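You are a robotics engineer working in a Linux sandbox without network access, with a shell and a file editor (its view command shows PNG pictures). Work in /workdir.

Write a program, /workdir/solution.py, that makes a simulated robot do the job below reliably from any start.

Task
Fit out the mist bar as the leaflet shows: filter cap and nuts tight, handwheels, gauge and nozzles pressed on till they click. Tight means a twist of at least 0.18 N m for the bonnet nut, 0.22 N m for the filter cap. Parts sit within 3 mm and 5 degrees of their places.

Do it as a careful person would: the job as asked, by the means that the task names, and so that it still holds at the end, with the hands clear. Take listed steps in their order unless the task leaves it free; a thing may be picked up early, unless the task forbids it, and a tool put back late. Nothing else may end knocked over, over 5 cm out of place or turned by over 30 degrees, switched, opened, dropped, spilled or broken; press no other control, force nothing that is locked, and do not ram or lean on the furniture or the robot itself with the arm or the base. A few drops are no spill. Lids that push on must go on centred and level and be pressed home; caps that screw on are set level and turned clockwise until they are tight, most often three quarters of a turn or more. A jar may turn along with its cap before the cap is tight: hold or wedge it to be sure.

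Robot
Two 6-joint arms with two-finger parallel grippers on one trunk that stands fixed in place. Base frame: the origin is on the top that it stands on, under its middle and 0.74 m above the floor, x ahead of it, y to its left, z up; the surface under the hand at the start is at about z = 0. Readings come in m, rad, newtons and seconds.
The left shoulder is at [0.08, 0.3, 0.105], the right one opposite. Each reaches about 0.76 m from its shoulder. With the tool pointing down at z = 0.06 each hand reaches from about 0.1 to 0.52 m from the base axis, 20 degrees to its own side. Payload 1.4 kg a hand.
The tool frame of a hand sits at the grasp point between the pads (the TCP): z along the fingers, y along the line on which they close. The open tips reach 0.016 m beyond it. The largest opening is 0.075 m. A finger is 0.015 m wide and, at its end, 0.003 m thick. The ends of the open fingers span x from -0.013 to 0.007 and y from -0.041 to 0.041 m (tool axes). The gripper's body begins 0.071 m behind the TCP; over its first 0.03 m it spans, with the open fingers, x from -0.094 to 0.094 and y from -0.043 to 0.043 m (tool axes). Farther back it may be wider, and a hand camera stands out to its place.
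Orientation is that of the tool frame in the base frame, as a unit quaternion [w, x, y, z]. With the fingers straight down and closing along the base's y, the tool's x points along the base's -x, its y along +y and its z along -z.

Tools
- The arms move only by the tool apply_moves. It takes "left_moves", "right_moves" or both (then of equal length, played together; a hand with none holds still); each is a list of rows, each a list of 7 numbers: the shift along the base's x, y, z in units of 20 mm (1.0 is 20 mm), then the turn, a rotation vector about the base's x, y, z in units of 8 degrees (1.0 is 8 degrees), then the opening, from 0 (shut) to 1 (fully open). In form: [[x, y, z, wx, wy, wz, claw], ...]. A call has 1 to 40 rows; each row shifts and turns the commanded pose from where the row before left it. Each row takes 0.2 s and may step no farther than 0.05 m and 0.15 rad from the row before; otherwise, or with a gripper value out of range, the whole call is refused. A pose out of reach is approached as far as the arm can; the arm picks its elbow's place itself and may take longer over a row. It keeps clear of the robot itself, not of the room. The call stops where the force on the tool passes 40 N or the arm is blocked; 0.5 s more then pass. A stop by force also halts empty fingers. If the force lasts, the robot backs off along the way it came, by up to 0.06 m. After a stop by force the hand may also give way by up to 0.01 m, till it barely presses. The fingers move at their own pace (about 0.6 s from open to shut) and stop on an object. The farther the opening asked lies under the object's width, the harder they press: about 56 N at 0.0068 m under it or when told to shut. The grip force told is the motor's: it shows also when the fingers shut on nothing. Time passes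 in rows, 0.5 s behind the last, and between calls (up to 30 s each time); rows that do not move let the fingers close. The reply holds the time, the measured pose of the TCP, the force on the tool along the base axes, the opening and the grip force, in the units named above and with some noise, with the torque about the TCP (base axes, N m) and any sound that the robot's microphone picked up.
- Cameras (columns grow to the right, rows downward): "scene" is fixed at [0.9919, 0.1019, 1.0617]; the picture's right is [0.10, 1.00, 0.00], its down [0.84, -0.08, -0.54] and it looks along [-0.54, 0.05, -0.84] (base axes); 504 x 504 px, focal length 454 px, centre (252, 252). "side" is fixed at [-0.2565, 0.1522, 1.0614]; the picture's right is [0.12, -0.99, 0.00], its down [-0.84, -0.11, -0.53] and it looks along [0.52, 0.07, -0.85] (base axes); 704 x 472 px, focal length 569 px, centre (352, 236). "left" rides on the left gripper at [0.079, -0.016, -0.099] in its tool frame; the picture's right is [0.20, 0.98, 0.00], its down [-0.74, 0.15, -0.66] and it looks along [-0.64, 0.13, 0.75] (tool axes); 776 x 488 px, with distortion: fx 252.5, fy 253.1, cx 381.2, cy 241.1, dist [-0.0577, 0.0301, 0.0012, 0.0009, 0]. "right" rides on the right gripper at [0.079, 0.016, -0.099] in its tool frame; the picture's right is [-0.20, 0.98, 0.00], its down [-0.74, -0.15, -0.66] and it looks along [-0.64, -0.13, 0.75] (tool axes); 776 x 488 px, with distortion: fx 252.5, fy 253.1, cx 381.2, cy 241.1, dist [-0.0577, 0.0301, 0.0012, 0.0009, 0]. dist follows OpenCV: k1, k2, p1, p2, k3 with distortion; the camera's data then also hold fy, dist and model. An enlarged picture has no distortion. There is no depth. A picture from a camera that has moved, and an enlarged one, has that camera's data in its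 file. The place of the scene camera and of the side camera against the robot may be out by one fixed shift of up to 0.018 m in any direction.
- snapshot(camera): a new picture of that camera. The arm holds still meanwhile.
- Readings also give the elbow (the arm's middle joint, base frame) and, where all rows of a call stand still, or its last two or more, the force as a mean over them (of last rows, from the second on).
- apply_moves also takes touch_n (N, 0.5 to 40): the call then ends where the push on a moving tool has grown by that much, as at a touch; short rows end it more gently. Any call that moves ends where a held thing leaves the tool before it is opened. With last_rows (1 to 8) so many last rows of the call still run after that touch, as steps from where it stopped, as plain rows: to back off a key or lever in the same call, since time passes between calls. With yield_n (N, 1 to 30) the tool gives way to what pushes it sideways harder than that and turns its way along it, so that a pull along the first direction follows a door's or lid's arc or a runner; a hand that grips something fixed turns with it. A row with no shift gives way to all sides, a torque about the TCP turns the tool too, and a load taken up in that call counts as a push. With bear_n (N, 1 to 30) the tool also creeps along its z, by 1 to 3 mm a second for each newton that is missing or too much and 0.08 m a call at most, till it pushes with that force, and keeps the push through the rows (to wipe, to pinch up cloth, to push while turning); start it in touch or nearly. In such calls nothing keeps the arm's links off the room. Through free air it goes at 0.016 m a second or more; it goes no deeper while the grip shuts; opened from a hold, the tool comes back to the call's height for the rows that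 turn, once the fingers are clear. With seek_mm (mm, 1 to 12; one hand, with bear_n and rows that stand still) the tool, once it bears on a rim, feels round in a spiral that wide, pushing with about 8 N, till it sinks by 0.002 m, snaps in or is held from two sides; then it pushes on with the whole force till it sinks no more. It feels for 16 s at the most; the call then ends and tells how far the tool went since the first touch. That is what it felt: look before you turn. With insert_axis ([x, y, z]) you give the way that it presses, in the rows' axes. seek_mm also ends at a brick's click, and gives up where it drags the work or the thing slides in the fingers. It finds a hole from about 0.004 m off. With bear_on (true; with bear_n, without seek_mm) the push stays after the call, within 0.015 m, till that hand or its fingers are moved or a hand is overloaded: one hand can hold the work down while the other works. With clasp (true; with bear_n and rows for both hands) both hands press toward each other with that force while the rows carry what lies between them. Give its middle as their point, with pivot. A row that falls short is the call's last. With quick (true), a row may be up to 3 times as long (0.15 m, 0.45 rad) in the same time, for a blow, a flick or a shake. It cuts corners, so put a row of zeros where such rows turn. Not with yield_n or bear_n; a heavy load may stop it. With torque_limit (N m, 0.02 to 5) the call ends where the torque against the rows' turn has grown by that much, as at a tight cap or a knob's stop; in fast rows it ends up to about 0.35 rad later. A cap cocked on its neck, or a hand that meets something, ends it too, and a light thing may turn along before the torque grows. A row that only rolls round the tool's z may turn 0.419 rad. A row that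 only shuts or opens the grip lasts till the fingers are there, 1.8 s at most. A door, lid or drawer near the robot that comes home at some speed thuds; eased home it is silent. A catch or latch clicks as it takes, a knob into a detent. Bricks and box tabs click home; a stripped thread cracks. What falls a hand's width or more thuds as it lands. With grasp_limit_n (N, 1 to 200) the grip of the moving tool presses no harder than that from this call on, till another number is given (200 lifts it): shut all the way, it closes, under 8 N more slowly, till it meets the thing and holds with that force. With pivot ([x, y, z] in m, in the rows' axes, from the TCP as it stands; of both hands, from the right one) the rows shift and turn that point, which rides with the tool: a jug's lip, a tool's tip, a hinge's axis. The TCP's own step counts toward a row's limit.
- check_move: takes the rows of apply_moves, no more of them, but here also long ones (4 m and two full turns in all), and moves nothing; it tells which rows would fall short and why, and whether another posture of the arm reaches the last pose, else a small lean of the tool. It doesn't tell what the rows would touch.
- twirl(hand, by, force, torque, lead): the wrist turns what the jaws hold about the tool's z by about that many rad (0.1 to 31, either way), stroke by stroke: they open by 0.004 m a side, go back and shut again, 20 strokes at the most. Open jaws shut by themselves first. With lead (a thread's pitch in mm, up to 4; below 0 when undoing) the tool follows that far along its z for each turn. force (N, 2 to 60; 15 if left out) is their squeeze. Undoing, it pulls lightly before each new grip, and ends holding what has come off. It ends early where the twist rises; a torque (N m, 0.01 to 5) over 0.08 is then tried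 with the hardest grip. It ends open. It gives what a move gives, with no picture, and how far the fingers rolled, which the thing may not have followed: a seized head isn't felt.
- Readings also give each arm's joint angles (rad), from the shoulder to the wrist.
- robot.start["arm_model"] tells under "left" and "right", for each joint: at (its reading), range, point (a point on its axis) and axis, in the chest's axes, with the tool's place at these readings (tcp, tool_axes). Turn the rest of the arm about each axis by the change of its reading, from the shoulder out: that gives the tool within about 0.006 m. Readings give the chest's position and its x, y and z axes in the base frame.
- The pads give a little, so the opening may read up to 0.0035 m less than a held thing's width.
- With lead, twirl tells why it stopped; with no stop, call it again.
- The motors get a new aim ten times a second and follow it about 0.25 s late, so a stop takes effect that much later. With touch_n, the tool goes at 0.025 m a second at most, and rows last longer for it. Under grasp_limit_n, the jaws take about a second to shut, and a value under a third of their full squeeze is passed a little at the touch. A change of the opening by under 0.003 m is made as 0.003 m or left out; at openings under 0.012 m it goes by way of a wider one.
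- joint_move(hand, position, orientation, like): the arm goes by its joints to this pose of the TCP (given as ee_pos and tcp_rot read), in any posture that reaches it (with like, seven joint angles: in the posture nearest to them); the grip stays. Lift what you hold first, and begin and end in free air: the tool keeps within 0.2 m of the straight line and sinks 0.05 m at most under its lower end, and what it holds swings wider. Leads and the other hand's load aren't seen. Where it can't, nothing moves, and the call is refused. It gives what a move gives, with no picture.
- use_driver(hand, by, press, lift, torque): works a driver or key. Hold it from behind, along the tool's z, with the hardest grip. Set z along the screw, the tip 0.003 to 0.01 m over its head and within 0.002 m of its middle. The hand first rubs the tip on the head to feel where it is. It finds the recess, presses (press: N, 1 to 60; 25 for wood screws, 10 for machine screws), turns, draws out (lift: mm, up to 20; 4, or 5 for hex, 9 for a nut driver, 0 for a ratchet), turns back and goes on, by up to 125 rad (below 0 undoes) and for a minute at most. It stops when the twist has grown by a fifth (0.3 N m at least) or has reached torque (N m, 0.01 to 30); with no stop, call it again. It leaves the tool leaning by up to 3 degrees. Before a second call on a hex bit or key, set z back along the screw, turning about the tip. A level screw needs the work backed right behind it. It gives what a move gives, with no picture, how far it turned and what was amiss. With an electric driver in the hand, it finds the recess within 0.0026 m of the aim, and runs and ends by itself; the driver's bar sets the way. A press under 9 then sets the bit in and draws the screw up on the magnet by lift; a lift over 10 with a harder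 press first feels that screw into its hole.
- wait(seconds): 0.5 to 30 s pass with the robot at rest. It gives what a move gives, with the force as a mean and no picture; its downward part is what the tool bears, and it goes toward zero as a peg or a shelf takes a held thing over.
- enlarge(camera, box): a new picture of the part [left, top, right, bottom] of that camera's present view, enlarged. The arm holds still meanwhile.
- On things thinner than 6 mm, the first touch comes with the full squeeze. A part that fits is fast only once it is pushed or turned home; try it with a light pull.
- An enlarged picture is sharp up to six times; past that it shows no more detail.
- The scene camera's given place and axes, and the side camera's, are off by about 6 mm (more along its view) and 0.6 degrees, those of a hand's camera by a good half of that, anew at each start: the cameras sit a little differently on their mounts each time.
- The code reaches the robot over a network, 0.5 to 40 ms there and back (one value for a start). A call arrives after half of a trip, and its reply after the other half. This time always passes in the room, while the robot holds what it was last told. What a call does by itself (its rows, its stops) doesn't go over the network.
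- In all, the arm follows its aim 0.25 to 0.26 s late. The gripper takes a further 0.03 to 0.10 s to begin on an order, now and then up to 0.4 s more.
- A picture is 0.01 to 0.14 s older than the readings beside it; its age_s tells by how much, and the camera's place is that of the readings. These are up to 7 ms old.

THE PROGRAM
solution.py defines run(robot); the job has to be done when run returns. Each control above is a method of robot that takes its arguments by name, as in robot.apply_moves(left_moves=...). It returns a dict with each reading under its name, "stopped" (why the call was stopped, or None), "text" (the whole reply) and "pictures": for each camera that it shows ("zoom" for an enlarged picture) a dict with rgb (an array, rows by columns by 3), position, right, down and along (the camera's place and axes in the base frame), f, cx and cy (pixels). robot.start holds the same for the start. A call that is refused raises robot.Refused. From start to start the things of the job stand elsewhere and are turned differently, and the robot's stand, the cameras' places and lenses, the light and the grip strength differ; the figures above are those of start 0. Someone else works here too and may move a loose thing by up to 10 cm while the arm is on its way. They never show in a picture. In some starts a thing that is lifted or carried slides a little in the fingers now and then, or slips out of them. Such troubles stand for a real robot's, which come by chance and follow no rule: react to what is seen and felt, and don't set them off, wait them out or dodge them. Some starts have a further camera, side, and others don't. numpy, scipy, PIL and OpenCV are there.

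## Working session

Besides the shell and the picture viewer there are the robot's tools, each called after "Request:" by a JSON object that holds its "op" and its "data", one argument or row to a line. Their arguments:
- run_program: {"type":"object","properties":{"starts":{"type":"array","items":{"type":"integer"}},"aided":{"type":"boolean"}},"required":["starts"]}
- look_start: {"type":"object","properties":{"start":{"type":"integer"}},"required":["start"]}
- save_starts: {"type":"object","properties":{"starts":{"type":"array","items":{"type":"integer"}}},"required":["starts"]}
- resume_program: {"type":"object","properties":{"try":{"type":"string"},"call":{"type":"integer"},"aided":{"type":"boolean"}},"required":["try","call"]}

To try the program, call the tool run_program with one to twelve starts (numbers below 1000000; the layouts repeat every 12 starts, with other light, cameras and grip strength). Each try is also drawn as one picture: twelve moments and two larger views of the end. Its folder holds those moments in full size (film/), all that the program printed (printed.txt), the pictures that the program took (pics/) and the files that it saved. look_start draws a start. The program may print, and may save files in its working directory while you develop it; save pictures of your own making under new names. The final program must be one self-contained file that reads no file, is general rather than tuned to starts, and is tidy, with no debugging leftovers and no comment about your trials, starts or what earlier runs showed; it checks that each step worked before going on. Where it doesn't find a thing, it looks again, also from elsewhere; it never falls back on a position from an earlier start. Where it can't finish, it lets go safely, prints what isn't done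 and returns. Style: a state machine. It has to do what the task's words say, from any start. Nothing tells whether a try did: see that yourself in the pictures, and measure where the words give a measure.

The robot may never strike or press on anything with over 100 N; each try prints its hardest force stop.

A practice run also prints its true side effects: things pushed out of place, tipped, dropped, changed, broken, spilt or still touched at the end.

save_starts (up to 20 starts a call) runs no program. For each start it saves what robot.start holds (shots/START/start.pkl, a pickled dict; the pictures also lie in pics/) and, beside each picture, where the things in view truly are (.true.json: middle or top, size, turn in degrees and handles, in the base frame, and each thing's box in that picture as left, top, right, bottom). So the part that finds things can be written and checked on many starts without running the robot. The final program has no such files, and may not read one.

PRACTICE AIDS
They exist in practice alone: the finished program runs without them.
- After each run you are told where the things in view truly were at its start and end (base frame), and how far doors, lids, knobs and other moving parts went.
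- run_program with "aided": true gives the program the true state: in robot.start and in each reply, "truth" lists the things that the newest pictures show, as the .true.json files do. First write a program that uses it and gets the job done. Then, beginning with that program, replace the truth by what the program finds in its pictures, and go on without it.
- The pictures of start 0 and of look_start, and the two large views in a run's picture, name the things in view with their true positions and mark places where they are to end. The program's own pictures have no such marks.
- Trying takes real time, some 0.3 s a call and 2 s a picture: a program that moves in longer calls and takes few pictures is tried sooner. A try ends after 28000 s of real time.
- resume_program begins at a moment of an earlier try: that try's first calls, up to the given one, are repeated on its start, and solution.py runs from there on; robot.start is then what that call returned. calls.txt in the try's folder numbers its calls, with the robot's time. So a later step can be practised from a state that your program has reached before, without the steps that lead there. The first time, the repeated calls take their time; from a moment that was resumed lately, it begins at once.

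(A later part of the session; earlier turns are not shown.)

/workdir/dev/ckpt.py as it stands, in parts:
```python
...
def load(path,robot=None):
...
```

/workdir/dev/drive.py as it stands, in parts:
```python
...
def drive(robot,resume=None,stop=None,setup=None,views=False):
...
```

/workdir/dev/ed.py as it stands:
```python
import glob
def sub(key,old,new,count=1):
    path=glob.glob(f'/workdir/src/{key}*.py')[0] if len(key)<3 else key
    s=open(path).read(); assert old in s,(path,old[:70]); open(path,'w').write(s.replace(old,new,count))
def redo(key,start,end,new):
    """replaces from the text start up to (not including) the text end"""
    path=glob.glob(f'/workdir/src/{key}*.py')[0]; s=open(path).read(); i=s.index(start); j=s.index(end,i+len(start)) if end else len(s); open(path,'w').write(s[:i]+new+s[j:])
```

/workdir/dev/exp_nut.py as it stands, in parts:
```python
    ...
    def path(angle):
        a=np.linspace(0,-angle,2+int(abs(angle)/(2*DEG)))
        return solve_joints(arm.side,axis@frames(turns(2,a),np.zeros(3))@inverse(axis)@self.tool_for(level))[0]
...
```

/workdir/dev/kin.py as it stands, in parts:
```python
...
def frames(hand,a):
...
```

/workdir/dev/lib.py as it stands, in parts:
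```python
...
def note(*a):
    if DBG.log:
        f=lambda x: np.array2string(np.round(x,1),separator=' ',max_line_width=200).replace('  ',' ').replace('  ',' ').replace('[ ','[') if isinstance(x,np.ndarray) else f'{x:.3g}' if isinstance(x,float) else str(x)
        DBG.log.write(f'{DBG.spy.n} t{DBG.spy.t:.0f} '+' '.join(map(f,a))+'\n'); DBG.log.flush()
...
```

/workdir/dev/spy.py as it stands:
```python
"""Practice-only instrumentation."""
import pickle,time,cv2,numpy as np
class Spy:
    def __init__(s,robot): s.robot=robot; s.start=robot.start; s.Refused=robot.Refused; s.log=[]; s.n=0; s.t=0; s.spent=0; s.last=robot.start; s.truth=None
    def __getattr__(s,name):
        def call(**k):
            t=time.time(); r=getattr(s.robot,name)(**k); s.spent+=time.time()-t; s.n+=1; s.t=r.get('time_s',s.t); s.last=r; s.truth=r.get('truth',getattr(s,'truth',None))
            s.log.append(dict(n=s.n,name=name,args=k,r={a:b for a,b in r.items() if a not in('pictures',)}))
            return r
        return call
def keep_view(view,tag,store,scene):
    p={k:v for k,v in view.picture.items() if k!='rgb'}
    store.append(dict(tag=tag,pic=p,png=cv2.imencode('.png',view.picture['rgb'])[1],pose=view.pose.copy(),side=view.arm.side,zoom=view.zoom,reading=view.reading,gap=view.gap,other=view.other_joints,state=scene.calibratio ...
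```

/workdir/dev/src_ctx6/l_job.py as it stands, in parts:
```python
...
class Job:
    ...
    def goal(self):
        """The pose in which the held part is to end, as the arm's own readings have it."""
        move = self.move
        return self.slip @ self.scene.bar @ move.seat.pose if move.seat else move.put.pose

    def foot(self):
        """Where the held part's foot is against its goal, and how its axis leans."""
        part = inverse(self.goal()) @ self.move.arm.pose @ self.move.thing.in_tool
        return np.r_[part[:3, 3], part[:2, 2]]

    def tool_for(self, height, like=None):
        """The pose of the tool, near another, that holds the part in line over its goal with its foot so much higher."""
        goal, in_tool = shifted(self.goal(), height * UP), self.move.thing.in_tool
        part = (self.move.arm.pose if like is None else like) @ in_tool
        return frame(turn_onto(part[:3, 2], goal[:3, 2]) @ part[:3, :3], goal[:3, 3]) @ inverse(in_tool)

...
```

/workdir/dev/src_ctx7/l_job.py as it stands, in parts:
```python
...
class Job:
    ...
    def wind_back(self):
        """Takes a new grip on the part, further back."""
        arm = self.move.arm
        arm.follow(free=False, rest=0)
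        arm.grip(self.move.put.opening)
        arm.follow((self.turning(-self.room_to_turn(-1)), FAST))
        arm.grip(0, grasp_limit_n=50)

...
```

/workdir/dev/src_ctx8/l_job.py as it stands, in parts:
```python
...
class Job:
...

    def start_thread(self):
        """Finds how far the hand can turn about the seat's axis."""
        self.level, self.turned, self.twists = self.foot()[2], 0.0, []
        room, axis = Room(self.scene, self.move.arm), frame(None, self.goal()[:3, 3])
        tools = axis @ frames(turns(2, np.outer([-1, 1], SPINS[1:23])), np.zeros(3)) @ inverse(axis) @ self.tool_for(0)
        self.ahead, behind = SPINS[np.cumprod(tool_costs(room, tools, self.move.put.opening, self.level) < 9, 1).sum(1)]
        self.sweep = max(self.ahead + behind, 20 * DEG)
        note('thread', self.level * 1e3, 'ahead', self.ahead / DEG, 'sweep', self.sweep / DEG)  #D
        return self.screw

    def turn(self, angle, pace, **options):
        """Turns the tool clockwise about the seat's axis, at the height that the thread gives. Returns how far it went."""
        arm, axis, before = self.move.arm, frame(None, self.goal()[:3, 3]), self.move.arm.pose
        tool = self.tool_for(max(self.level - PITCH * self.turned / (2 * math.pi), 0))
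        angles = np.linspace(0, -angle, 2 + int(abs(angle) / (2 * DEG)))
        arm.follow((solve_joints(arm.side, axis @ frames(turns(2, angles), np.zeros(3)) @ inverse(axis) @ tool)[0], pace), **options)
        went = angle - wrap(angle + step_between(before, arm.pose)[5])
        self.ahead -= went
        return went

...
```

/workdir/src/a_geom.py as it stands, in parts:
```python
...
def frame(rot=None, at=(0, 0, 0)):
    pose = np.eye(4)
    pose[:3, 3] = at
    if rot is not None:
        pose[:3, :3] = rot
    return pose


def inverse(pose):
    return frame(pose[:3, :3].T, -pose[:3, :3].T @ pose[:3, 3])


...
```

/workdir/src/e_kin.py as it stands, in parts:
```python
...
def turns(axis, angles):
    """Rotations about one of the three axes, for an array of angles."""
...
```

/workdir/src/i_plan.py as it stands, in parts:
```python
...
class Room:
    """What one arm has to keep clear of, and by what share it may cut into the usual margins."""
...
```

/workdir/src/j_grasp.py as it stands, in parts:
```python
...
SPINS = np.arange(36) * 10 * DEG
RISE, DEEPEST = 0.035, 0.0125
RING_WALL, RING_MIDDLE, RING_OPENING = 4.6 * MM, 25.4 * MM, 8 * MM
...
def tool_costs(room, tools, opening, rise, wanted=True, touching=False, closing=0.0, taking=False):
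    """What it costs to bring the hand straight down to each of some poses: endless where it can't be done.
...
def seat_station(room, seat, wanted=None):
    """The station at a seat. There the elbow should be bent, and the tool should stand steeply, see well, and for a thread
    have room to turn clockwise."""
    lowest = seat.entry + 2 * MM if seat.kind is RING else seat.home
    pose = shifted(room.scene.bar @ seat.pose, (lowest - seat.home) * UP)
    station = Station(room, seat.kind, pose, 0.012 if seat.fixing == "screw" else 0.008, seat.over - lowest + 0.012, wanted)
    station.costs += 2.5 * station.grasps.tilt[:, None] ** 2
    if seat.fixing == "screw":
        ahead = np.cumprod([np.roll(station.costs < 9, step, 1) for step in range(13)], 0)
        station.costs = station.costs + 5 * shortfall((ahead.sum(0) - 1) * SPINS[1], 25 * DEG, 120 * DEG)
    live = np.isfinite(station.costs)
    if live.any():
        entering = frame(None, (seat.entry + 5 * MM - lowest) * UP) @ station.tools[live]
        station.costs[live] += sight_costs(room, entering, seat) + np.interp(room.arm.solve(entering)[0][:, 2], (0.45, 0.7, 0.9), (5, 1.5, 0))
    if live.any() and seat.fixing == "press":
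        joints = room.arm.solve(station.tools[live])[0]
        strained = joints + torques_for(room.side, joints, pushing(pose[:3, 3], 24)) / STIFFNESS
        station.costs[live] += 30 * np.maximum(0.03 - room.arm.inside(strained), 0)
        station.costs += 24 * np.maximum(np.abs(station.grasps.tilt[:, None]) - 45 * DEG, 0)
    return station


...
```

```bash
cd /workdir && cat src/h_find.py
```

```text
# ---------------------------------------------------------------- what is where

CELLS = np.array(list(itertools.product(np.arange(-0.6, 0.72, 0.025), np.arange(-0.37, 0.31, 0.025), [0.01])))
NECK = STEPS[1][0]
ON_NECK = np.array([NECK.pose] + [
    NECK.pose @ frame(rot_z(spin * DEG)) @ frame(rot_y(tilt * DEG), np.array([aside, 0, height]) * MM)
    for spin, tilt, aside, height in itertools.product(range(0, 360, 20), range(0, 37, 9), (0, 3, 7), range(0, 29, 4))
    if height > 0.4 * tilt and aside < 0.3 * height])


class Thing:
    """A loose thing, where it was last seen, how far off that may be, and whether it may have fallen there."""

    def __init__(self, kind, pose, sightings=0):
        self.kind, self.solids, self.pose = kind, kind.solids, pose
        self.blur, self.sightings, self.absences, self.fallen = 0.01, sightings, 0, False
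        self.level = self.middle[2]

    @property
    def middle(self):
        return carry(self.pose, self.kind.middle)

    @property
    def lying(self):
        return abs(self.pose[2, 2]) < 0.7

    @property
    def askew(self):
        return angle_between(self.righted()[:3, 2], self.pose[:3, 2]) > 2.5 * DEG

    @property
    def rest(self):
        """The nearest of the ways in which it rests on a level top."""
        return min(self.kind.rests, key=lambda rest: abs(rest[2, 2] - self.pose[2, 2]))

    def righted(self):
        """Its pose, tilted about its middle to that rest."""
        axis = self.pose[:3, 2]
        turn = turn_onto(axis, np.r_[axis[:2] / (norm(axis[:2]) + 1e-9) * self.rest[0, 2], self.rest[2, 2]])
        return frame(turn, self.middle) @ shifted(self.pose, -self.middle)


class Scene:
    """The arms, the bar with what has been fitted to it, and the loose things."""

    def __init__(self, robot):
        self.calibration = Calibration()
        self.arms = [Arm(robot, side, self.calibration) for side in SIDES]
        self.loose, self.fitted, self.astray = [], [], set()
        self.unseen = np.ones(len(CELLS))
        self.floor = 0.1

    @property
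    def bar(self):
        return self.calibration.bar()

    def all_of(self, kind):
        return [thing for thing in self.loose if thing.kind is kind]

    def spare(self, kind):
        """How many more of a kind are known than there should be."""
        return sum(thing.kind is kind for thing in self.loose + self.fitted) - kind.count

    def other(self, arm):
        return self.arms[arm is self.arms[0]]

    def look(self, arm, points=None, margin=0.01, closest=6, slip=None):
        """A picture from a hand. `slip` is how far the arm's readings are known to be off in this posture."""
        view = arm.look(points, margin, closest)
        view.other_joints = self.other(arm).joints
        if slip is not None:
            view.pose, view.slip = inverse(slip) @ view.pose, slip
        return view

    def robot_in(self, view):
        """The robot's own bodies as they stood when a picture was taken."""
        arm, other = view.arm, self.other(view.arm)
        tool = view.pose @ inverse(arm.camera_in_tool())
        bodies = [Body(fingers(view.gap) + PALM, tool), Body(STAND, np.eye(4))]
        for side, joints in ((arm.side, arm.true(view.reading)), (other.side, view.other_joints)):
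            links = link_poses(side, joints)
            bodies += [Body(ARM_FOOT, frame(None, shoulder(side) * [1, 1, 0]))] + [Body(solids, links[i]) for i, solids in LIMBS]
        bodies.append(Body(fingers(OPEN) + PALM + WRIST, links[-1]))
        return bodies + ([Body(arm.held.solids, tool @ arm.held.in_tool)] if arm.held else [])

    def fixed(self, bar):
        return [Body(BAR + HOSE + WALL, bar)] + [Body(thing.solids, bar @ thing.pose) for thing in self.fitted]

    def see_fingers(self, view):
        """Learns the camera's mount from the fingers in a picture."""
        def seen(state):
            return view.pose @ inverse(view.arm.camera_in_tool(state))

        def guess(pose, reach):
            line, doubt = unit(pose[:3, 3] - view.pose[:3, 3]), doubt_about(view.pose, pose, 4 * MM, 6 * MM)
            fits = [Fit(view, Body(solids, shifted(pose, line * by * reach)), palm, doubt, reach) for by in (0, -0.35, 0.35, -0.7, 0.7)]
            return max(fits, key=lambda fit: fit.match).pose

        solids, palm = fingers(view.gap), [Body(PALM, seen(None))]
        return self.calibration.learn(view, solids, seen, palm, doubt_of(0.3 * MM, 0.25 * DEG), guess, 0.56)

    def spot_bar(self, views):
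        """Finds the bar by its row of coloured sockets."""
        best, found = 0.0, None
        for view in views:
            backdrop = Backdrop(view, self.robot_in(view))
            blue, orange = ([view.on_level(pixel, 0.045)[0] for pixel, _, _ in backdrop.spots(HUES.index(hue), 2.5 * MM)]
                            for hue in ("blue", "orange"))
            for a, b, end in itertools.product(blue, orange, (0, 3)):
                if abs(norm(a - b) - 0.07) < 0.018:
                    along = (b - a) * (1 if end == 0 else -1)
                    pose = frame(rot_z(math.atan2(along[1], along[0])), a * [1, 1, 0]) @ inverse(at_mm(*NOZZLES_AT[end][0]))
                    pose = backdrop.slide(BAR_SKIN, pose, 0.015, 5 * DEG, (0.07, 0.03, 0))
                    (gain,), (agree,), (seen,) = backdrop.rate(BAR_SKIN, pose[None])
                    if agree > 0.3 and seen > 0.5 and gain * agree > best:
                        best, found = gain * agree, pose
        if found is not None:
            self.calibration.state[:3] = *found[:2, 3], math.atan2(found[1, 0], found[0, 0])
        return found is not None

    def spot_leaflet(self, views):
        """Looks for the leaflet behind the bar, where all views show a white sheet."""
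        backdrops, eyes = [Backdrop(view, self.robot_in(view) + self.fixed(self.bar)) for view in views], [[view.pose[:3, 3]] for view in views]
        place, steps = np.array([0.05, 0.19, 0]), np.array(list(itertools.product(range(-3, 4), range(-2, 3), range(-2, 3))))
        for size in (1, 0.5, 0.2, 0.08):
            places = place + size * steps * [0.05, 0.025, 5 * DEG]
            poses = self.bar @ frames(turns(2, places[:, 2]), places * [1, 1, 0])
            _, agree, seen = np.swapaxes([backdrop.rate(LEAFLET.skin, poses) for backdrop in backdrops], 0, 1)
            far = np.linalg.norm(eyes - (poses @ np.r_[LEAFLET.middle, 1])[:, :3], axis=-1)
            best = np.argmax((agree * seen * (far.mean(1, keepdims=True) / far) ** 2).sum(0))
            place = places[best]
        if (agree * seen)[:, best].sum() > 0.65 * max(seen[:, best].sum(), 2):
            self.admit(Thing(LEAFLET, poses[best], 1))

    def see_bar(self, view):
        """Learns from the bar in a picture, and shifts the view so that it agrees with the bar's pose."""
        def seen(state):
            return view.pose @ inverse(view.arm.camera(view.reading, state)) @ self.calibration.bar(state)

        def guess(pose, reach):
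            return pose if reach < 6 * MM else Backdrop(view, others).slide(BAR_SKIN, pose, 3 * reach, 4 * DEG, (0.05, 0.03, 0))

        view.pose = view.arm.camera(view.reading)
        others = self.robot_in(view) + self.fixed(self.bar)[1:] + [Body(HOSE, self.bar)] + self.loose
        noise = doubt_about(view.pose, self.bar, 0.5 * MM, 0.17 * DEG) + doubt_of(0.3 * MM, 0.08 * DEG)
        fit = self.calibration.learn(view, BAR, seen, others, noise, guess)
        view.pose = view.arm.camera(view.reading) if fit is None else self.bar @ inverse(fit.pose) @ view.pose
        view.slip = view.arm.camera(view.reading) @ inverse(view.pose)
        slopes = self.calibration.slopes(seen)[3:]
        view.waver = 0.002 + (fit is None) * 0.002 + math.sqrt(np.trace(slopes @ self.calibration.doubt @ slopes.T))
        return fit

    def gap_to_props(self, kind, pose):
        """How far a part is from the bar and the other things on which it may lean."""
        props = [Body(BAR + HOSE, self.bar)] + [thing for thing in self.loose if thing.kind in FIXTURES]
        return clearance(placed(pose, part_balls(kind)), [obstacle for prop in props for obstacle in obstacles_of(prop)])

    def measure(self, view, thing, others, sag=0.0):
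        """Fits a resting thing to a view: as lying level or, where it may lean on something and that fits better, as tilted.
        Unless the camera's height is in doubt by some sag, it is slid along the line of sight to what it rests on."""
        kind, sight = thing.kind, thing.middle - view.pose[:3, 3]
        down, reach = (not sag) * sight / max(-sight[2], 0.5 * norm(sight)), 2 * MM + 3 * norm(sight) / view.f
        if kind in FIXTURES:
            doubt = doubt_of([0.01, 0.01, MM], np.array([0.3, 0.3, 6]) * DEG)
        else:
            doubt = doubt_of([5 * MM, 5 * MM, sag or MM], np.array([0.4, 0.4, 10 if thing.lying else 0.4]) * DEG)
        level = shifted(thing.righted(), (-UP if sag else down) * (thing.middle[2] - thing.level))
        fit = Fit(view, Body(thing.solids, level), others, doubt, reach, thing.righted())
        fit.pose = shifted(fit.pose, down * (carry(fit.pose, kind.middle)[2] - thing.level))
        if kind in PARTS and (thing.askew or thing.lying and self.gap_to_props(kind, thing.pose) < 3 * MM + sag):
            leaning = Fit(view, thing, others, doubt_of(np.array([5, 5, 4]) * MM, np.array([8, 8, 10]) * DEG), reach)
            if leaning.match > fit.match + 0.07:
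                fit, lowest = leaning, carry(leaning.pose, kind.skin.points)[:, 2].min()
                fit.pose = shifted(fit.pose, down * lowest * (lowest < 9 * MM))
        sound = fit.match > 0.4 and fit.points > 6
        if sound:
            thing.pose, thing.blur = fit.pose, blur_at(view, thing)
        return fit.match * sound

    def find_again(self, view, thing):
        """Measures a thing from near, about where it is expected, level or else propped up, and tells whether it is there.
        What it seems to lie too high or too low is put down to the arm, and the view is shifted by that."""
        kind, before = thing.kind, thing.pose
        others = self.robot_in(view) + self.fixed(self.bar) + self.beside(thing)
        backdrop, best, middle = Backdrop(view, others), (0.8, before, thing.blur), frame(None, thing.middle)
        turn = 6 * DEG * thing.lying

        def guesses():
            yield before, 1.45
            yield backdrop.slide(kind.skin, before, 0.012, turn, kind.middle), 1.35
            for tilt in (0.3 * DEG, 12 * DEG):
                for pose in backdrop.likely(kind.skin, before, doubt_about(middle, before, [0.01, 0.01, 0.005], [tilt, tilt, turn + tilt])):
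                    yield pose, 1.25
            yield backdrop.slide(kind.skin, before, 0.035, 2 * turn, kind.middle), 0

        for thing.pose, enough in guesses():
            match = self.measure(view, thing, others, 4 * MM) and self.measure(view, thing, others, 4 * MM)
            _, (agree,), (seen,) = backdrop.rate(kind.skin, thing.pose[None])
            note('again', kind.name, enough, match, agree, (thing.pose - before)[:3, 3] * 1e3)  #D
            credible = seen > 0.3 and (match or abs(thing.middle[2] - middle[2, 3]) < MM and not (kind is GAUGE and before[2, 2] > 0.7))
            score = (max(match, 0.15) + agree - 0.2 * thing.askew * (not thing.lying)) * bool(credible)
            best = max(best, (score, thing.pose, thing.blur), key=lambda found: found[0])
            if best[0] > enough:
                break
        found, thing.pose, thing.blur = best[0] > 0.8, *best[1:]
        lowest = carry(thing.pose, kind.skin.points)[:, 2].min()
        rise = np.clip(-lowest * (lowest < 9 * MM) if thing.askew else thing.level - thing.middle[2], -0.012, 0.012) * UP
        thing.pose, view.pose, view.slip = shifted(thing.pose, rise), shifted(view.pose, rise), view.slip @ frame(None, -rise)
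        thing.sightings += found
        return found

    def miss(self, place, reach=0.13):
        """Notes that something may lie unseen near a place."""
        self.unseen[np.linalg.norm(carry(self.bar, CELLS)[:, :2] - place[:2], axis=1) < reach] = 4

    def see_seat(self, view, seat):
        """Shifts a view so that it agrees with the post of a seat and with what stands on it. Tells whether that worked."""
        def here(pose):
            return norm(pose[:2, 3] - seat.pose[:2, 3]) < 5 * MM and pose[2, 2] > 0.9

        solids = [solid for solid in BAR if isinstance(solid, Lathe) and here(solid.pose)]
        others = [Body([solid for solid in BAR + HOSE + WALL if solid not in solids], self.bar)] + self.robot_in(view) + self.loose
        others += [Body(thing.solids, self.bar @ thing.pose) for thing in self.fitted if not here(thing.pose)]
        solids += [thing.solids[0].moved(thing.pose) for thing in self.fitted if here(thing.pose)]
        mouth = self.bar @ shifted(seat.pose, (seat.entry - seat.home) * UP)
        fit = Fit(view, Body(solids, self.bar), others, doubt_about(mouth, self.bar, 1.2 * MM, 0.3 * DEG), 4 * MM)
        note('seat', round(fit.match, 2), round(fit.points), (carry(inverse(mouth) @ fit.pose @ inverse(self.bar), mouth[:3, 3])) * 1e3)  #D
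        shot(view, 'seat', [Body(solids, fit.pose)], others)  #D
        if fit.match > 0.35 and fit.points > 15:
            view.pose = self.bar @ inverse(fit.pose) @ view.pose
            view.slip = view.arm.camera(view.reading) @ inverse(view.pose)
        return fit.match > 0.35 and fit.points > 15

    def see_held(self, view, slant):
        """Fits the held part, which may be out of line with the pads by about a slant, to a view. Tells whether that worked,
        or else whether its hues plainly show it to be where it was."""
        arm, held = view.arm, view.arm.held
        tool = view.pose @ inverse(arm.camera_in_tool())
        others = self.robot_in(view)[:-1] + self.fixed(self.bar) + self.loose
        pose, pinch = tool @ held.in_tool, tool @ frame(None, (0, 0, 0.009))
        fits = [Fit(view, Body(held.solids, pose), others, doubt_about(pinch, pose, np.array([1.5, 0.5, 1.5]) * MM, np.array([1, 4, 1]) * DEG), 3 * MM)]
        plain = False
        if fits[0].match < 0.6:
            backdrop, doubt = Backdrop(view, others), doubt_about(pinch, pose, np.array([6, 0.7, 6]) * MM, [slant, 14 * DEG, slant])
            fits += [Fit(view, Body(held.solids, pose), others, doubt, 4 * MM, guess) for guess in backdrop.likely(held.kind.skin, pose, doubt)]
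            agrees = backdrop.rate(held.kind.skin, np.array([fit.pose for fit in fits] + [pose]))[1]
            for fit, agree in zip(fits, agrees):
                fit.match *= agrees.max() < 0.75 or agree > agrees.max() - 0.15
            plain = agrees[-1] > 0.9
        fit = max(fits, key=lambda fit: (fit.match + 0.1 * (fit is fits[0])) * fit.points ** 0.3)
        note('held', fits.index(fit) + 1, round(fit.match, 2), round(fit.points), step_between(held.in_tool, inverse(tool) @ fit.pose) * 1e3, plain)  #D
        shot(view, 'held', [Body(held.solids, fit.pose)], others)  #D
        sound = fit.match > 0.45 and fit.points > 15
        if sound:
            apart = step_between(fits[0].pose, fit.pose)
            held.in_tool = inverse(tool) @ (fit if apart @ fit.knowledge @ apart > 15 ** 2 else fits[0]).pose
        return sound or plain

    def see_fitted(self, view, thing):
        """Measures a part that has been let go on its seat. Tells whether it is there."""
        others = self.robot_in(view) + self.fixed(self.bar)
        fits = []
        for pose, tilt in ((shifted(thing.pose, higher * MM * UP), 1 + higher / 2) for higher in (0, 6, 14)):
            fits.append(Fit(view, Body(thing.solids, pose), others, doubt_of(np.array([0.8, 0.8, 4]) * MM, tilt * DEG), 4 * MM))
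            note('fitted', tilt, fits[-1].match, fits[-1].points, step_between(thing.pose, fits[-1].pose) * 1e3)  #D
            if fits[-1].match > 0.7:
                break
        fit = max(fits, key=lambda fit: fit.match * fit.points ** 0.3)
        shot(view, 'fitted', [Body(thing.solids, fit.pose)], others)  #D
        if fit.match > 0.45 and fit.points > 12:
            thing.pose = fit.pose
        return thing.pose is fit.pose

    def see_on_neck(self, view, ring):
        """Measures the ring on the neck, be it down, cocked or perched on the screen. Tells whether it is there."""
        others = self.robot_in(view) + self.fixed(self.bar)
        backdrop, poses, found = Backdrop(view, others), self.bar @ ON_NECK, []
        doubt = doubt_of(np.array([1.5, 1.5, 2]) * MM, np.array([5, 5, 0.1]) * DEG)
        for pose in poses[np.argsort(-backdrop.rate(RING.skin, poses)[0])[:4]]:
            fit = Fit(view, Body(RING.solids, backdrop.likely(RING.skin, pose, doubt)[0]), others, doubt, 2 * MM)
            (gain,), (agree,), (seen,) = backdrop.rate(RING.skin, fit.pose[None])
            note('neck', round(fit.match, 2), round(fit.points), 'gain', gain / backdrop.area(RING.skin, fit.pose), agree, seen, (fit.pose - poses[0])[:3, 3] * 1e3, fit.pose[:2, 2] / DEG)  #D
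            if fit.match > 0.3 and fit.points > 12 and agree > 0.3:
                found.append((gain * (1 + fit.match), fit.pose))
        if found:
            ring.pose = max(found, key=lambda pair: pair[0])[1]
            shot(view, 'fitted', [Body(RING.solids, ring.pose)], others)  #D
        return bool(found)

    def notice(self, view, groups=(FIXTURES, PARTS), sure=None):
        """Follows up the known loose things in a picture, but for one that is sure, and looks for new ones."""
        fixed = self.robot_in(view) + self.fixed(self.bar)
        backdrop = Backdrop(view, fixed)
        for kinds in groups:
            known = [thing for thing in self.loose if thing.kind in kinds]
            for thing in sorted(known, key=lambda thing: norm(thing.middle - view.pose[:3, 3])):
                if thing is sure or self.follow_up(backdrop, thing, fixed):
                    backdrop.add(thing, thing.kind)
                else:
                    self.loose.remove(thing)
                    self.miss(thing.middle, 0.13 * (thing.sightings > 1))
            for hue in dict.fromkeys(kind.hue for kind in kinds):
                self.discover(backdrop, hue, [kind for kind in kinds if hue in self.marks(kind)], fixed)
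        for twins in itertools.combinations(list(self.loose), 2):
            if twins[0].kind is twins[1].kind and norm(twins[0].middle - twins[1].middle) < 8 * MM and set(twins) <= set(self.loose):
                self.loose.remove(twins[twins[1] is not sure])
        for rack, ring in itertools.product(self.all_of(SMALL_RACK), self.all_of(RING)):
            if carry(inverse(rack.pose), ring.middle)[0] < 0 and ring.pose[2, 3] > 0.9 * PEG_STEP:
                rack.pose = rack.pose @ frame(rot_z(math.pi))
        if PARTS in groups:
            self.cover(backdrop)

    def cover(self, backdrop):
        """Notes which places of the table a picture has shown."""
        view, cells = backdrop.view, carry(self.bar, CELLS)
        sight = sight_of(view, cells, view.zoom)
        pixels = np.where(sight[:, None] > 0, view.project(cells)[0], 0).astype(int) // backdrop.GRAIN
        bare = backdrop.paint[pixels[:, 1], pixels[:, 0]] == PAINT["table"]
        near = np.linalg.norm(cells - view.pose[:3, 3], axis=1) < backdrop.far[pixels[:, 1], pixels[:, 0]] + 0.03
        self.unseen *= 1 - sight * np.where(bare, 0.9, np.where(near, 0.7, 0.15))
        view.open_cells = (sight > 0) & bare

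    def beside(self, thing):
        return [other for other in self.loose if other is not thing and norm(other.middle - thing.middle) < other.kind.reach + thing.kind.reach + 0.08]

    def follow_up(self, backdrop, thing, fixed):
        """Tells whether a thing may still be where it was, and takes its pose from this picture if that is the better one."""
        view, kind = backdrop.view, thing.kind
        blur = blur_at(view, thing)
        _, (agree,), (seen,) = backdrop.rate(kind.skin, thing.pose[None])
        if seen < 0.45 or blur > 0.008:
            return True
        pose = thing.pose
        if agree < 0.8:
            pose = backdrop.slide(kind.skin, pose, 1.5 * (thing.blur + blur), 5 * DEG * (thing.lying or kind in FIXTURES), kind.middle)
            agree = backdrop.rate(kind.skin, pose[None])[1][0]
        if agree < (0.6 if kind in FIXTURES else 0.25):
            proven = thing.sightings > 1
            return seen < 0.7 or blur > max((2.5 - proven) * thing.blur, 0.004) or proven and agree > (0.2 if kind in FIXTURES else -0.1)
        thing.sightings += 1
        if blur < 1.1 * thing.blur and seen > 0.6:
            before, thing.pose = thing.pose, pose
            if not self.measure(view, thing, fixed + self.beside(thing)):
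                thing.pose = before
        return True

    def marks(self, kind):
        """The hues by which a kind is spotted. A gauge that has fallen over may show only its brass stem."""
        return [kind.hue] + [CARTRIDGE.hue] * (kind is GAUGE and kind in self.astray)

    def discover(self, backdrop, hue, kinds, fixed):
        """Tries some kinds on each spot of a hue that nothing known explains."""
        view, tried = backdrop.view, []
        for _ in range(12):
            spots = [spot for spot in backdrop.spots(hue, 0.3 * min(kind.spot for kind in kinds))
                     if all(norm(spot[0] - pixel) > 4 for pixel in tried) and on_top(self.bar, spot[2])]
            if not spots:
                return
            pixel, size, place = max(spots, key=lambda spot: spot[1])
            tried.append(pixel)
            guesses = self.guesses(backdrop, [kind for kind in kinds if 0.3 < size / kind.spot < 7], hue, pixel, place)
            if any(thing.fallen for thing in guesses):
                guesses = self.ranked(backdrop, guesses, fixed)
            for thing in guesses[:2]:
                if self.measure(view, thing, fixed + self.beside(thing)) and self.admit(thing):
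                    backdrop.add(thing, thing.kind)
                    break

    def guesses(self, backdrop, kinds, hue, pixel, place):
        """The things that a spot may belong to, the likeliest first."""
        guesses = [self.guess(backdrop, kind, rest, level, hue, pixel) for kind in kinds for rest, level in self.ways_to_rest(kind, place)]
        return [thing for _, thing in sorted(filter(None, guesses), key=lambda guess: -guess[0])]

    def ranked(self, backdrop, guesses, others, sag=0.0):
        """Measures some guesses at one thing, and returns those that fit, the best by edges and hues first. The first guess is favoured."""
        matches = np.array([self.measure(backdrop.view, thing, others, sag) and self.measure(backdrop.view, thing, others, sag) for thing in guesses])
        gains = np.array([backdrop.rate(thing.kind.skin, thing.pose[None])[0][0] for thing in guesses])
        gains /= [norm(carry(thing.pose, thing.kind.skin.points.mean(0)) - backdrop.view.pose[:3, 3]) ** 2 for thing in guesses]
        scores = matches + gains / max(gains.max(), 1e-6) + 0.1 * np.array([int(thing is guesses[0]) - thing.askew for thing in guesses])
        for t, m, g, s in zip(guesses, matches, gains, scores): note('   ranked', t.kind.name, t.middle * 1e3, t.pose[:3, 2] * 100, m, g * 1e4, s) if m else 0  #D
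        return [guesses[index] for index in np.argsort(-scores) if matches[index]]

    def reconsider(self, view, thing):
        """Tells from near which way up a fallen thing lies."""
        kind, others = thing.kind, self.robot_in(view) + self.fixed(self.bar) + self.beside(thing)
        backdrop, guesses = Backdrop(view, others), [copy.copy(thing)]
        for hue in self.marks(kind):
            spots = [spot for spot in backdrop.spots(hue, 0.3 * kind.spot)
                     if norm(np.cross(unit(spot[2] - view.pose[:3, 3]), thing.middle - spot[2])) < kind.reach + 0.01]
            for pixel, _, place in sorted(spots, key=lambda spot: -spot[1])[:1]:
                guesses += self.guesses(backdrop, [kind], hue, pixel, place)
        for best in self.ranked(backdrop, guesses, others, 4 * MM)[:1]:
            thing.pose, thing.level = best.pose, best.level

    def level_at(self, place):
        """The height of the table, the plate, the rack or the step of its peg under a place."""
        tops = obstacles_of(Body(BAR[:1], self.bar)) + [top for rack in self.loose if rack.kind in RACKS for top in obstacles_of(rack)[:2]]
        return max([top.pose[2, 3] + top.half[-1] for top in tops if top.distance(np.array([[*place[:2], top.pose[2, 3]]]))[0] < 0], default=0.0)

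    def ways_to_rest(self, kind, place):
        """The rests and levels in which a kind is looked for near a place: the unusual ones only if one has gone astray."""
        ways = [(kind.rests[0], PEG_STEP * (kind is RING))]
        if kind in self.astray or kind in (BLUE, ORANGE):
            ways += [(rest, level) for rest in kind.rests for level in {0.0, self.level_at(place)}][kind is not RING:]
        if kind in self.astray and self.gap_to_props(kind, frame(None, place)) < kind.reach:
            ways += [(lean, 0.0) for lean in kind.leans]
        return ways

    def admit(self, thing):
        """Takes in a new thing unless it would be inside another; of two that clash, one that is missing or seen better stays."""
        def depth_in(body):
            points = carry(thing.pose, thing.kind.skin.points[::3])
            return -min(obstacle.distance(points).min() for obstacle in obstacles_of(body))

        if max(map(depth_in, self.fixed(self.bar))) > 4 * MM + thing.blur:
            return False
        leaflets = [Body(EASEL, leaflet.pose) for leaflet in self.all_of(LEAFLET)]
        if thing.kind in PARTS and any(under(easel, thing.middle) for easel in leaflets):
            return False
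        clashes = [other for other in self.beside(thing) if (other.kind in PARTS) == (thing.kind in PARTS) and (
            depth_in(other) > 3 * MM or norm(other.middle - thing.middle) < 0.7 * min(other.kind.reach, thing.kind.reach))]
        rivals = [other for other in clashes if not self.spare(other.kind) > 0 > self.spare(thing.kind)]
        if any(other.blur * (1.2 if other.kind is thing.kind else 0.6) < thing.blur for other in rivals):
            return any(other.kind is thing.kind for other in clashes)
        self.loose = [other for other in self.loose if other not in clashes] + [thing]
        if thing.kind is LEAFLET:
            self.loose = [other for other in self.loose if other is thing or not under(Body(EASEL, thing.pose), other.middle)]
        return True

    def guess(self, backdrop, kind, rest, level, hue, pixel):
        """The pose in which a kind, resting in one way, best explains a spot, if that is a likely one."""
        view, skin = backdrop.view, kind.skin
        round_ = isinstance(kind, PartKind) and abs(rest[2, 2]) > 0.99
        poses = frames(turns(2, np.arange(0, 360, 360 if round_ else 15) * DEG), [0, 0, level]) @ rest
        keys = np.flatnonzero(LIKENESS[skin.paint, hue] > 0)
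        keys = keys[np.linspace(0, len(keys) - 1, 60 if round_ else 16).astype(int)]
        points = skin.points[keys] @ np.swapaxes(poses[:, :3, :3], 1, 2) + poses[:, None, :3, 3]
        shifts = view.on_level(np.tile(pixel, (points[..., 0].size, 1)), points[..., 2].ravel()) - points.reshape(-1, 3)
        poses = frames(np.eye(3), shifts) @ poses.repeat(len(keys), 0)
        pose = poses[np.argmax(backdrop.rate(skin, poses)[0])]
        pose = backdrop.slide(skin, pose, 0.3 * kind.reach, 0 if round_ else 8 * DEG, kind.middle)
        if not any(rest is usual for usual in kind.rests):
            pose = backdrop.likely(skin, pose, doubt_about(frame(None, carry(pose, kind.middle)), pose, np.array([3, 3, 0.5]) * MM, 9 * DEG))[0]
        (gain,), (agree,), (seen,) = backdrop.rate(skin, pose[None])
        thing = Thing(kind, pose)
        if agree < 0.5 or seen < 0.55 or gain < 0.25 * backdrop.area(skin, pose) or blur_at(view, thing) > 0.008:
            return None
        if rest is not kind.rests[0] or level != PEG_STEP * (kind is RING):
            top = self.level_at(thing.middle)
            if self.gap_to_props(kind, pose) > 6 * MM if thing.askew else abs(level - top) > 2 * MM:
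                return None
            thing.level = top + carry(thing.rest, kind.middle)[2]
        thing.fallen = kind in self.astray
        return gain * agree * (1 if rest is kind.rests[0] else 0.85), thing


def from_edge(places):
    """How far places, given against the bar, lie inside the edges of the bench."""
    return np.minimum(places[..., :2] - BENCH[0], BENCH[1] - places[..., :2]).min(-1)


def on_top(bar, place):
    by_foot = min(clearance(np.r_[place, 0][None], foot_guard(side)) for side in SIDES) < 0.012
    return from_edge(carry(inverse(bar), place)) > 0 and place[2] < 0.03 and not by_foot


def under(body, place):
    return obstacles_of(body)[0].distance(place[None])[0] < 0


def blur_at(view, thing):
    """How far off a thing's place may be when it is taken from this view."""
    toward = view.pose[:3, 3] - thing.middle
    return 0.4 * MM + norm(toward) * (0.5 * view.waver + 0.001 + 0.7 / view.f) / max(unit(toward)[2], 0.2) ** 0.7


def sight_of(view, cells, zoom=1.0):
    """How well (0 to 1) a view shows each of some places on the table."""
    pixels, depth = view.project(cells)
    toward = view.pose[:3, 3] - cells
    return (view.shows(pixels, 20) & (depth > 0.03)) * np.clip(toward[:, 2] / (toward ** 2).sum(1) * zoom ** 0.7 / 2.2, 0, 1) ** 2


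def past_fingers(view, points):
    """Which points a whole picture from the hand shows above or beside the fingers."""
    pixels, depth = view.project(points)
    across, down = np.abs(pixels[:, 0] / view.width - 0.5), pixels[:, 1] / view.height
    return view.shows(pixels, 20) & (depth > 0.03) & ((down < 0.4) | (across > 0.3))
```

```bash
cd /workdir && sed -n '/^class Backdrop/,$p' src/d_view.py; grep -n "HUES\|LIKENESS\|ARM_FOOT\|BENCH" src/b_solids.py src/c_models.py src/d_view.py | head -20
```

```text
class Backdrop:
    """The hues of a view beside what the bodies known so far should show there."""

    GRAIN = 3

    def __init__(self, view, bodies):
        self.view, self.hues = view, hues_of(view.rgb)
        columns, rows = (np.arange(-(-size // self.GRAIN)) * self.GRAIN + 1.0 for size in (view.width, view.height))
        self.pixels = np.stack(np.meshgrid(columns, rows), -1)
        self.far, self.paint, _ = (a.reshape(self.pixels.shape[:2]) for a in view.cast(self.pixels.reshape(-1, 2), bodies))

    def add(self, body, kind):
        (middle,), (depth,) = self.view.project(carry(body.pose, kind.middle))
        size = 2.5 * kind.reach * self.view.f / max(depth - kind.reach, 1e-3)
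        near = np.nonzero((np.abs(self.pixels - middle) < size).all(-1))
        if len(near[0]):
            far, paint, owner = self.view.cast(self.pixels[near], [body])
            first = (owner == 0) & (far < self.far[near] + 5 * MM)
            near = tuple(index[first] for index in near)
            self.far[near], self.paint[near] = far[first], paint[first]

    def rate(self, skin, poses):
        """For each pose of a skin: how much better it would explain the picture (as an area), how well its hues agree
        (up to 1), and which share of it is in sight."""
        eye = self.view.pose[:3, 3]
        local = np.einsum("nji,nj->ni", poses[:, :3, :3], eye - poses[:, :3, 3])
        far = np.linalg.norm(local[:, None] - skin.points, axis=-1)
        area = np.maximum(local @ skin.faces.T - (skin.points * skin.faces).sum(1), 0) / far * (far.mean() / far.mean(1, keepdims=True)) ** 2
        points = skin.points @ np.swapaxes(poses[:, :3, :3], 1, 2) + poses[:, None, :3, 3]
        pixels, depth = self.view.project(points.reshape(-1, 3))
        shown = (self.view.shows(pixels, 0) & (depth > 0.02)).reshape(area.shape)
        u, v = np.moveaxis(np.where(shown[..., None], pixels.reshape(*area.shape, 2) + 0.5, 0).astype(int), -1, 0)
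        cell, hues = (v // self.GRAIN, u // self.GRAIN), self.hues[v, u]
        seen = area * (shown & (far < self.far[cell] + 8 * MM))
        agree = (seen * LIKENESS[skin.paint, hues]).sum(1)
        gain = (agree - (seen * LIKENESS[self.paint[cell], hues]).sum(1)) / 2
        return gain, agree / (seen.sum(1) + 1e-12), seen.sum(1) / (area.sum(1) + 1e-12)

    def area(self, skin, pose):
        toward = unit((self.view.pose[:3, 3] - carry(pose, skin.points[0])) @ pose[:3, :3])
        return np.maximum(skin.faces @ toward, 0).sum()

    def slide(self, skin, pose, reach, turn=0.0, about=(0, 0, 0)):
        """Slides and turns a pose on its level to where it explains the picture best."""
        moves = np.array(list(itertools.product((0, -1, 1, -2, 2), (0, -1, 1, -2, 2), (0, -1, 1) if turn else (0,)))) / [2, 2, 1]
        for share in (1, 0.5, 0.25, 0.12):
            rots, pivot = turns(2, moves[:, 2] * turn * share), carry(pose, about)
            poses = frames(rots, pivot - rots @ pivot + moves * [1, 1, 0] * reach * share) @ pose
            pose = poses[np.argmax(self.rate(skin, poses)[0])]
        return pose

    def likely(self, skin, pose, doubt):
        """A few poses, within the doubt about one, that explain the picture well."""
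        chance, area, firmness = np.random.default_rng(0), self.area(skin, pose), np.linalg.inv(doubt)

        def best(steps, count):
            gain = self.rate(skin, np.array([stepped(pose, step) for step in steps]))[0]
            return steps[np.argsort(0.01 * area * (steps @ firmness * steps).sum(1) - gain)[:count]]

        steps = best(chance.multivariate_normal(np.zeros(6), doubt, 300), 3)
        return [stepped(pose, best(chance.multivariate_normal(step, doubt / 12, 80), 1)[0]) for step in steps]

    def spots(self, hue, least):
        """The pixel, the half width and the place of each unexplained spot of a hue that is at least that wide."""
        strange = (LIKENESS[self.paint, hue] < 0).astype(np.uint8)
        strange = cv2.erode(strange, np.ones((2, 2), np.uint8)).repeat(self.GRAIN, 0).repeat(self.GRAIN, 1)
        mask = ((self.hues == hue) & strange[:self.view.height, :self.view.width]).astype(np.uint8)
        inside = cv2.distanceTransform(cv2.morphologyEx(mask, cv2.MORPH_CLOSE, np.ones((3, 3), np.uint8)), cv2.DIST_L2, 3)
        count, labels, boxes, _ = cv2.connectedComponentsWithStats((inside > 1).astype(np.uint8))
        for label in range(1, count):
            left, top, width, height = boxes[label, :4]
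            box = np.s_[top:top + height, left:left + width]
            v, u = np.add(np.unravel_index(np.argmax(inside[box] * (labels[box] == label)), (height, width)), (top, left))
            far = self.far[v // self.GRAIN, u // self.GRAIN]
            place = self.view.pose[:3, 3] + self.view.rays([u, v])[0] * far
            size = inside[v, u] * self.view.project(place)[1][0] / self.view.f
            if size > least and far < 0.75:
                yield np.array([u, v], float), size, place


class Outline:
    """The edges that a body should show in a view: where they are and how the colour changes across them."""

    def __init__(self, view, body, others, spacing=5.0):
        points, tangents = contours_of(body, view.pose[:3, 3])
        pixels, depth = view.project(points)
        along = view.project(points + tangents * 0.1)[0] - pixels
        length = np.maximum(np.linalg.norm(along, axis=1), 1e-9)
        stride = np.clip(np.round(spacing / (10 * length)), 1, 6).astype(int)
        index = np.flatnonzero(view.shows(pixels) & (depth > 0.02) & (np.arange(len(points)) % stride == 0))
        across = along[index, ::-1] * [1, -1] / length[index, None]
        run, paint, owner = view.cast(np.r_[pixels[index] - 0.7 * across, pixels[index] + 0.7 * across], [body] + others)
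        run, paint, owner = run.reshape(2, -1), paint.reshape(2, -1), owner.reshape(2, -1)
        far = np.linalg.norm(points[index] - view.pose[:3, 3], axis=1)
        slack = 1.5 * MM + 3 * far / view.f
        seen = (owner == 0).any(0) & ((run > far - slack - 4 * MM * (owner == 0)) | (owner < 0)).all(0)
        colours = PALETTE[paint]
        keep = seen & (np.linalg.norm(colours[1] - colours[0], axis=1) > 35)
        self.index, self.across, self.colours = index[keep], across[keep], colours[:, keep]
        self.points, self.pixels = points[self.index], pixels[self.index]
        self.weight = np.minimum(10 * length[self.index] * stride[self.index] / spacing, 1.0)

    def response(self, before, after):
        """How well a step between two colours agrees with the one expected at each point (0 to 1).
        A paint without a usual colour is taken to have the one that is seen."""
        colours = self.colours[:, :, None]
        expected = np.where(colours[1] > 0, colours[1], after) - np.where(colours[0] > 0, colours[0], before)
        size = np.maximum(np.linalg.norm(expected, axis=-1), 35)
        step = after - before
        agree = np.maximum((step * expected).sum(-1) / size, 0)
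        return agree ** 3 / np.maximum((step * step).sum(-1), 1) / size

    def best_shift(self, view, reach):
        """The shift in the picture, within a reach in pixels, at which the outline as a whole fits best."""
        step = max(1.0, reach / 12)
        image = cv2.GaussianBlur(view.rgb, (0, 0), 0.7 * step)
        span = np.arange(-12, 13) * step
        shifts = np.stack(np.meshgrid(span, span), -1).reshape(-1, 2)
        shifts = shifts[np.linalg.norm(shifts, axis=1) <= reach]
        at, across = self.pixels[:, None] + shifts, self.across[:, None] * (1 + step)
        fit = np.minimum(self.response(view.read(at - across, image), view.read(at + across, image)), 0.6)
        return shifts[np.argmax(self.weight @ fit * (1 - 0.15 * (shifts ** 2).sum(1) / reach ** 2))]

    def search(self, view, reach):
        """How far across the outline the picture's edge lies at each point, and how clear it is."""
        span = np.arange(-math.ceil(reach) - 2, math.ceil(reach) + 3)
        at = self.pixels[:, None] + self.across[:, None] * span[:, None]
        side = self.across[:, None, ::-1] * [1, -1]
        line = (view.read(at) + view.read(at + side) + view.read(at - side)) / 3
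        fit = self.response(line[:, :-2], line[:, 2:])
        inner = fit[:, 1:-1]
        peaks = np.where((inner >= fit[:, :-2]) & (inner > fit[:, 2:]), np.minimum(inner, 0.5), 0)
        best = np.argmax(peaks * np.exp(-0.5 * (span[2:-2] / reach) ** 2), axis=1)
        rows = np.arange(len(best))
        a, b, c = fit[rows, best], fit[rows, best + 1], fit[rows, best + 2]
        offset = span[2:-2][best] + np.clip(0.5 * (a - c) / np.minimum(a - 2 * b + c, -1e-6), -0.5, 0.5)
        return offset, np.clip((peaks[rows, best] - 0.06) / 0.14, 0, 1)


def contours_of(body, eye):
    points, tangents = [], []
    for solid in body.solids:
        pose = body.pose @ solid.pose
        p, t = solid.contours((eye - pose[:3, 3]) @ pose[:3, :3])
        points.append(carry(pose, p))
        tangents.append(t @ pose[:3, :3].T)
    return np.concatenate(points), np.concatenate(tangents)


class Fit:
    """Moves a body till its outline lies on the picture's edges. `doubt` is the covariance of its
    pose beforehand (shift, then turn about its origin). Gives the pose, the share of the outline
    that was found (`match`) and what the picture alone tells about the pose (`knowledge`, an
    information matrix, and `evidence`, its product with the step from the pose beforehand)."""

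    def __init__(self, view, body, others, doubt, reach, guess=None):
        self.pose, self.match, self.points, self.knowledge = body.pose, 0.0, 0, np.zeros((6, 6))
        self.evidence = np.zeros(6)
        moving, firmness = Body(body.solids, body.pose if guess is None else guess), np.linalg.inv(doubt)
        outline = Outline(view, moving, others)
        if len(outline.index) < 8:
            return
        scale = view.f / np.median(view.project(outline.points)[1])
        pixels = max(reach * scale, 2.0)
        if pixels > 5:
            offset = outline.across @ outline.best_shift(view, pixels)
            self.solve(view, moving, body.pose, firmness, outline, offset, outline.weight, 2.0)
            pixels = max(pixels / 2.5, 4.0)
        for size in (pixels, pixels * 0.7, max(pixels * 0.4, 2.5), 2.5, 2.0):
            outline = Outline(view, moving, others)
            if len(outline.index) < 8:
                return
            offset, clear = outline.search(view, size)
            left = self.solve(view, moving, body.pose, firmness, outline, offset, clear * outline.weight, max(size / 3, 0.7))
        good = clear * (np.abs(left) < max(1.2, 0.5 * MM * scale))
        self.pose, self.points = moving.pose, float(outline.weight @ good)
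        self.match = self.points / outline.weight.sum()
        self.outline, self.left, self.clear = outline, left, clear  #D

    def solve(self, view, moving, start, firmness, outline, offset, weight, spread):
        pixels, depth = view.project(outline.points)
        pull = np.c_[outline.across, -((pixels - view.centre) * outline.across).sum(1) / view.f]
        pull = pull * (view.f / depth)[:, None] @ view.pose[:3, :3].T
        slope = np.c_[pull, np.cross(outline.points - moving.pose[:3, 3], pull)]
        done, step = step_between(start, moving.pose), np.zeros(6)
        trust = weight / max(1.0, math.sqrt(weight.sum() / 20)) / max(spread, 0.15 * MM * view.f / np.median(depth)) ** 2
        for _ in range(5):
            robust = trust / (1 + ((offset - slope @ step) / spread) ** 2) ** 1.5
            self.knowledge = slope.T @ (slope * robust[:, None])
            step = np.linalg.solve(self.knowledge + firmness, slope.T @ (robust * offset) - firmness @ done)
        self.evidence = (self.knowledge + firmness) @ (done + step)
        moving.pose = stepped(moving.pose, step)
        return offset - slope @ step


def doubt_of(shift, turn):
    return np.diag(np.r_[np.broadcast_to(shift, 3), np.broadcast_to(turn, 3)] ** 2)


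def doubt_about(axes, body, shift, turn):
    """The doubt of a body's pose that may shift along the axes of some frame and turn about them."""
    rot = axes[:3, :3]
    spread = np.block([[rot, np.cross(rot.T, body[:3, 3] - axes[:3, 3]).T], [np.zeros((3, 3)), rot]])
    return spread @ doubt_of(shift, turn) @ spread.T
src/b_solids.py:5:HUES = ("table", "dark", "grey", "white", "red", "orange", "yellow", "wood", "green", "blue")
src/b_solids.py:9:    "rubber": ((25, 25, 28), "dark grey"), "finger": ((62, 64, 68), " ".join(HUES)), "white": ((220, 224, 230), "white grey"),
src/b_solids.py:19:    "unknown": ((0, 0, 0), " ".join(HUES)),
src/b_solids.py:23:LIKENESS = np.array([[1 if hue in hues.split() else -1 if hue == "table" else -0.6 for hue in HUES] for _, hues in COLOURS.values()])
src/c_models.py:11:        self.hue, self.spot = HUES.index(hue), spot * MM
src/c_models.py:93:BENCH = np.array([(-650, -410), (730, 430)]) * MM
src/c_models.py:108:ARM_FOOT = [block((-37, 37), (-101, 101), (0, 20), "unknown"), rod(40, (0, 0, 20), (0, 0, 105), "unknown")]
src/d_view.py:66:    return np.select([rule for _, rule in rules], [HUES.index(hue) for hue, _ in rules], HUES.index("white"))
src/d_view.py:103:        agree = (seen * LIKENESS[skin.paint, hues]).sum(1)
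src/d_view.py:104:        gain = (agree - (seen * LIKENESS[self.paint[cell], hues]).sum(1)) / 2
src/d_view.py:133:        strange = (LIKENESS[self.paint, hue] < 0).astype(np.uint8)
```

```bash
cd /workdir/dev && python - <<'E'
from ed import *
redo('l','    def start_thread(self):','    def turn(self','''    def start_thread(self):
        """Finds how far the hand can turn about the seat's axis. If the part sits so that this is little, it is gripped anew."""
        move, thing, axis = self.move, self.move.thing, frame(None, self.goal()[:3, 3])
        self.level, self.turned, self.twists = self.foot()[2], 0.0, []
        spins, as_held = axis @ frames(turns(2, np.outer([-1, 1], SPINS[1:23])), np.zeros(3)) @ inverse(axis), thing.in_tool
        for thing.in_tool, slack in ((as_held, 0), (thing.planned, 0), (thing.planned, 0.3)):
            costs = tool_costs(Room(self.scene, move.arm, slack=slack), inverse(self.slip) @ spins @ self.tool_for(0), move.put.opening, self.level)
            self.ahead, behind = SPINS[np.cumprod(np.isfinite(costs), 1).sum(1)]
            note('thread', self.level * 1e3, 'ahead', self.ahead / DEG, 'behind', behind / DEG)  #D
            if self.ahead + behind > LEAST_SWEEP + 20 * DEG * (thing.in_tool is as_held):
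                break
        self.sweep = max(self.ahead + behind, LEAST_SWEEP)
        if thing.in_tool is not as_held:
            self.wind_back(0)
        return self.screw

''')
sub('j',"RISE, DEEPEST = 0.035, 0.0125","RISE, DEEPEST, LEAST_SWEEP = 0.035, 0.0125, 45 * DEG")
sub('j',"25 * DEG, 120 * DEG)","LEAST_SWEEP, 120 * DEG)")
E
cat > t148.py <<'E'
from pv import *
import ckpt
job,name,n=ckpt.load('/workdir/runs/067_start116/c0513_start_thread.pkl',None)
job.wind_back=lambda a: print('regrip')
job.start_thread(); print(job.ahead/DEG,job.sweep/DEG)
E
python t148.py
cat > /workdir/solution.py <<'E'
import sys; sys.path.insert(0,'/workdir/dev')
from drive import *
def run(robot): drive(robot,stop=lambda job,name: name=='choose')
E
```

```text
regrip
220.0 230.0
```

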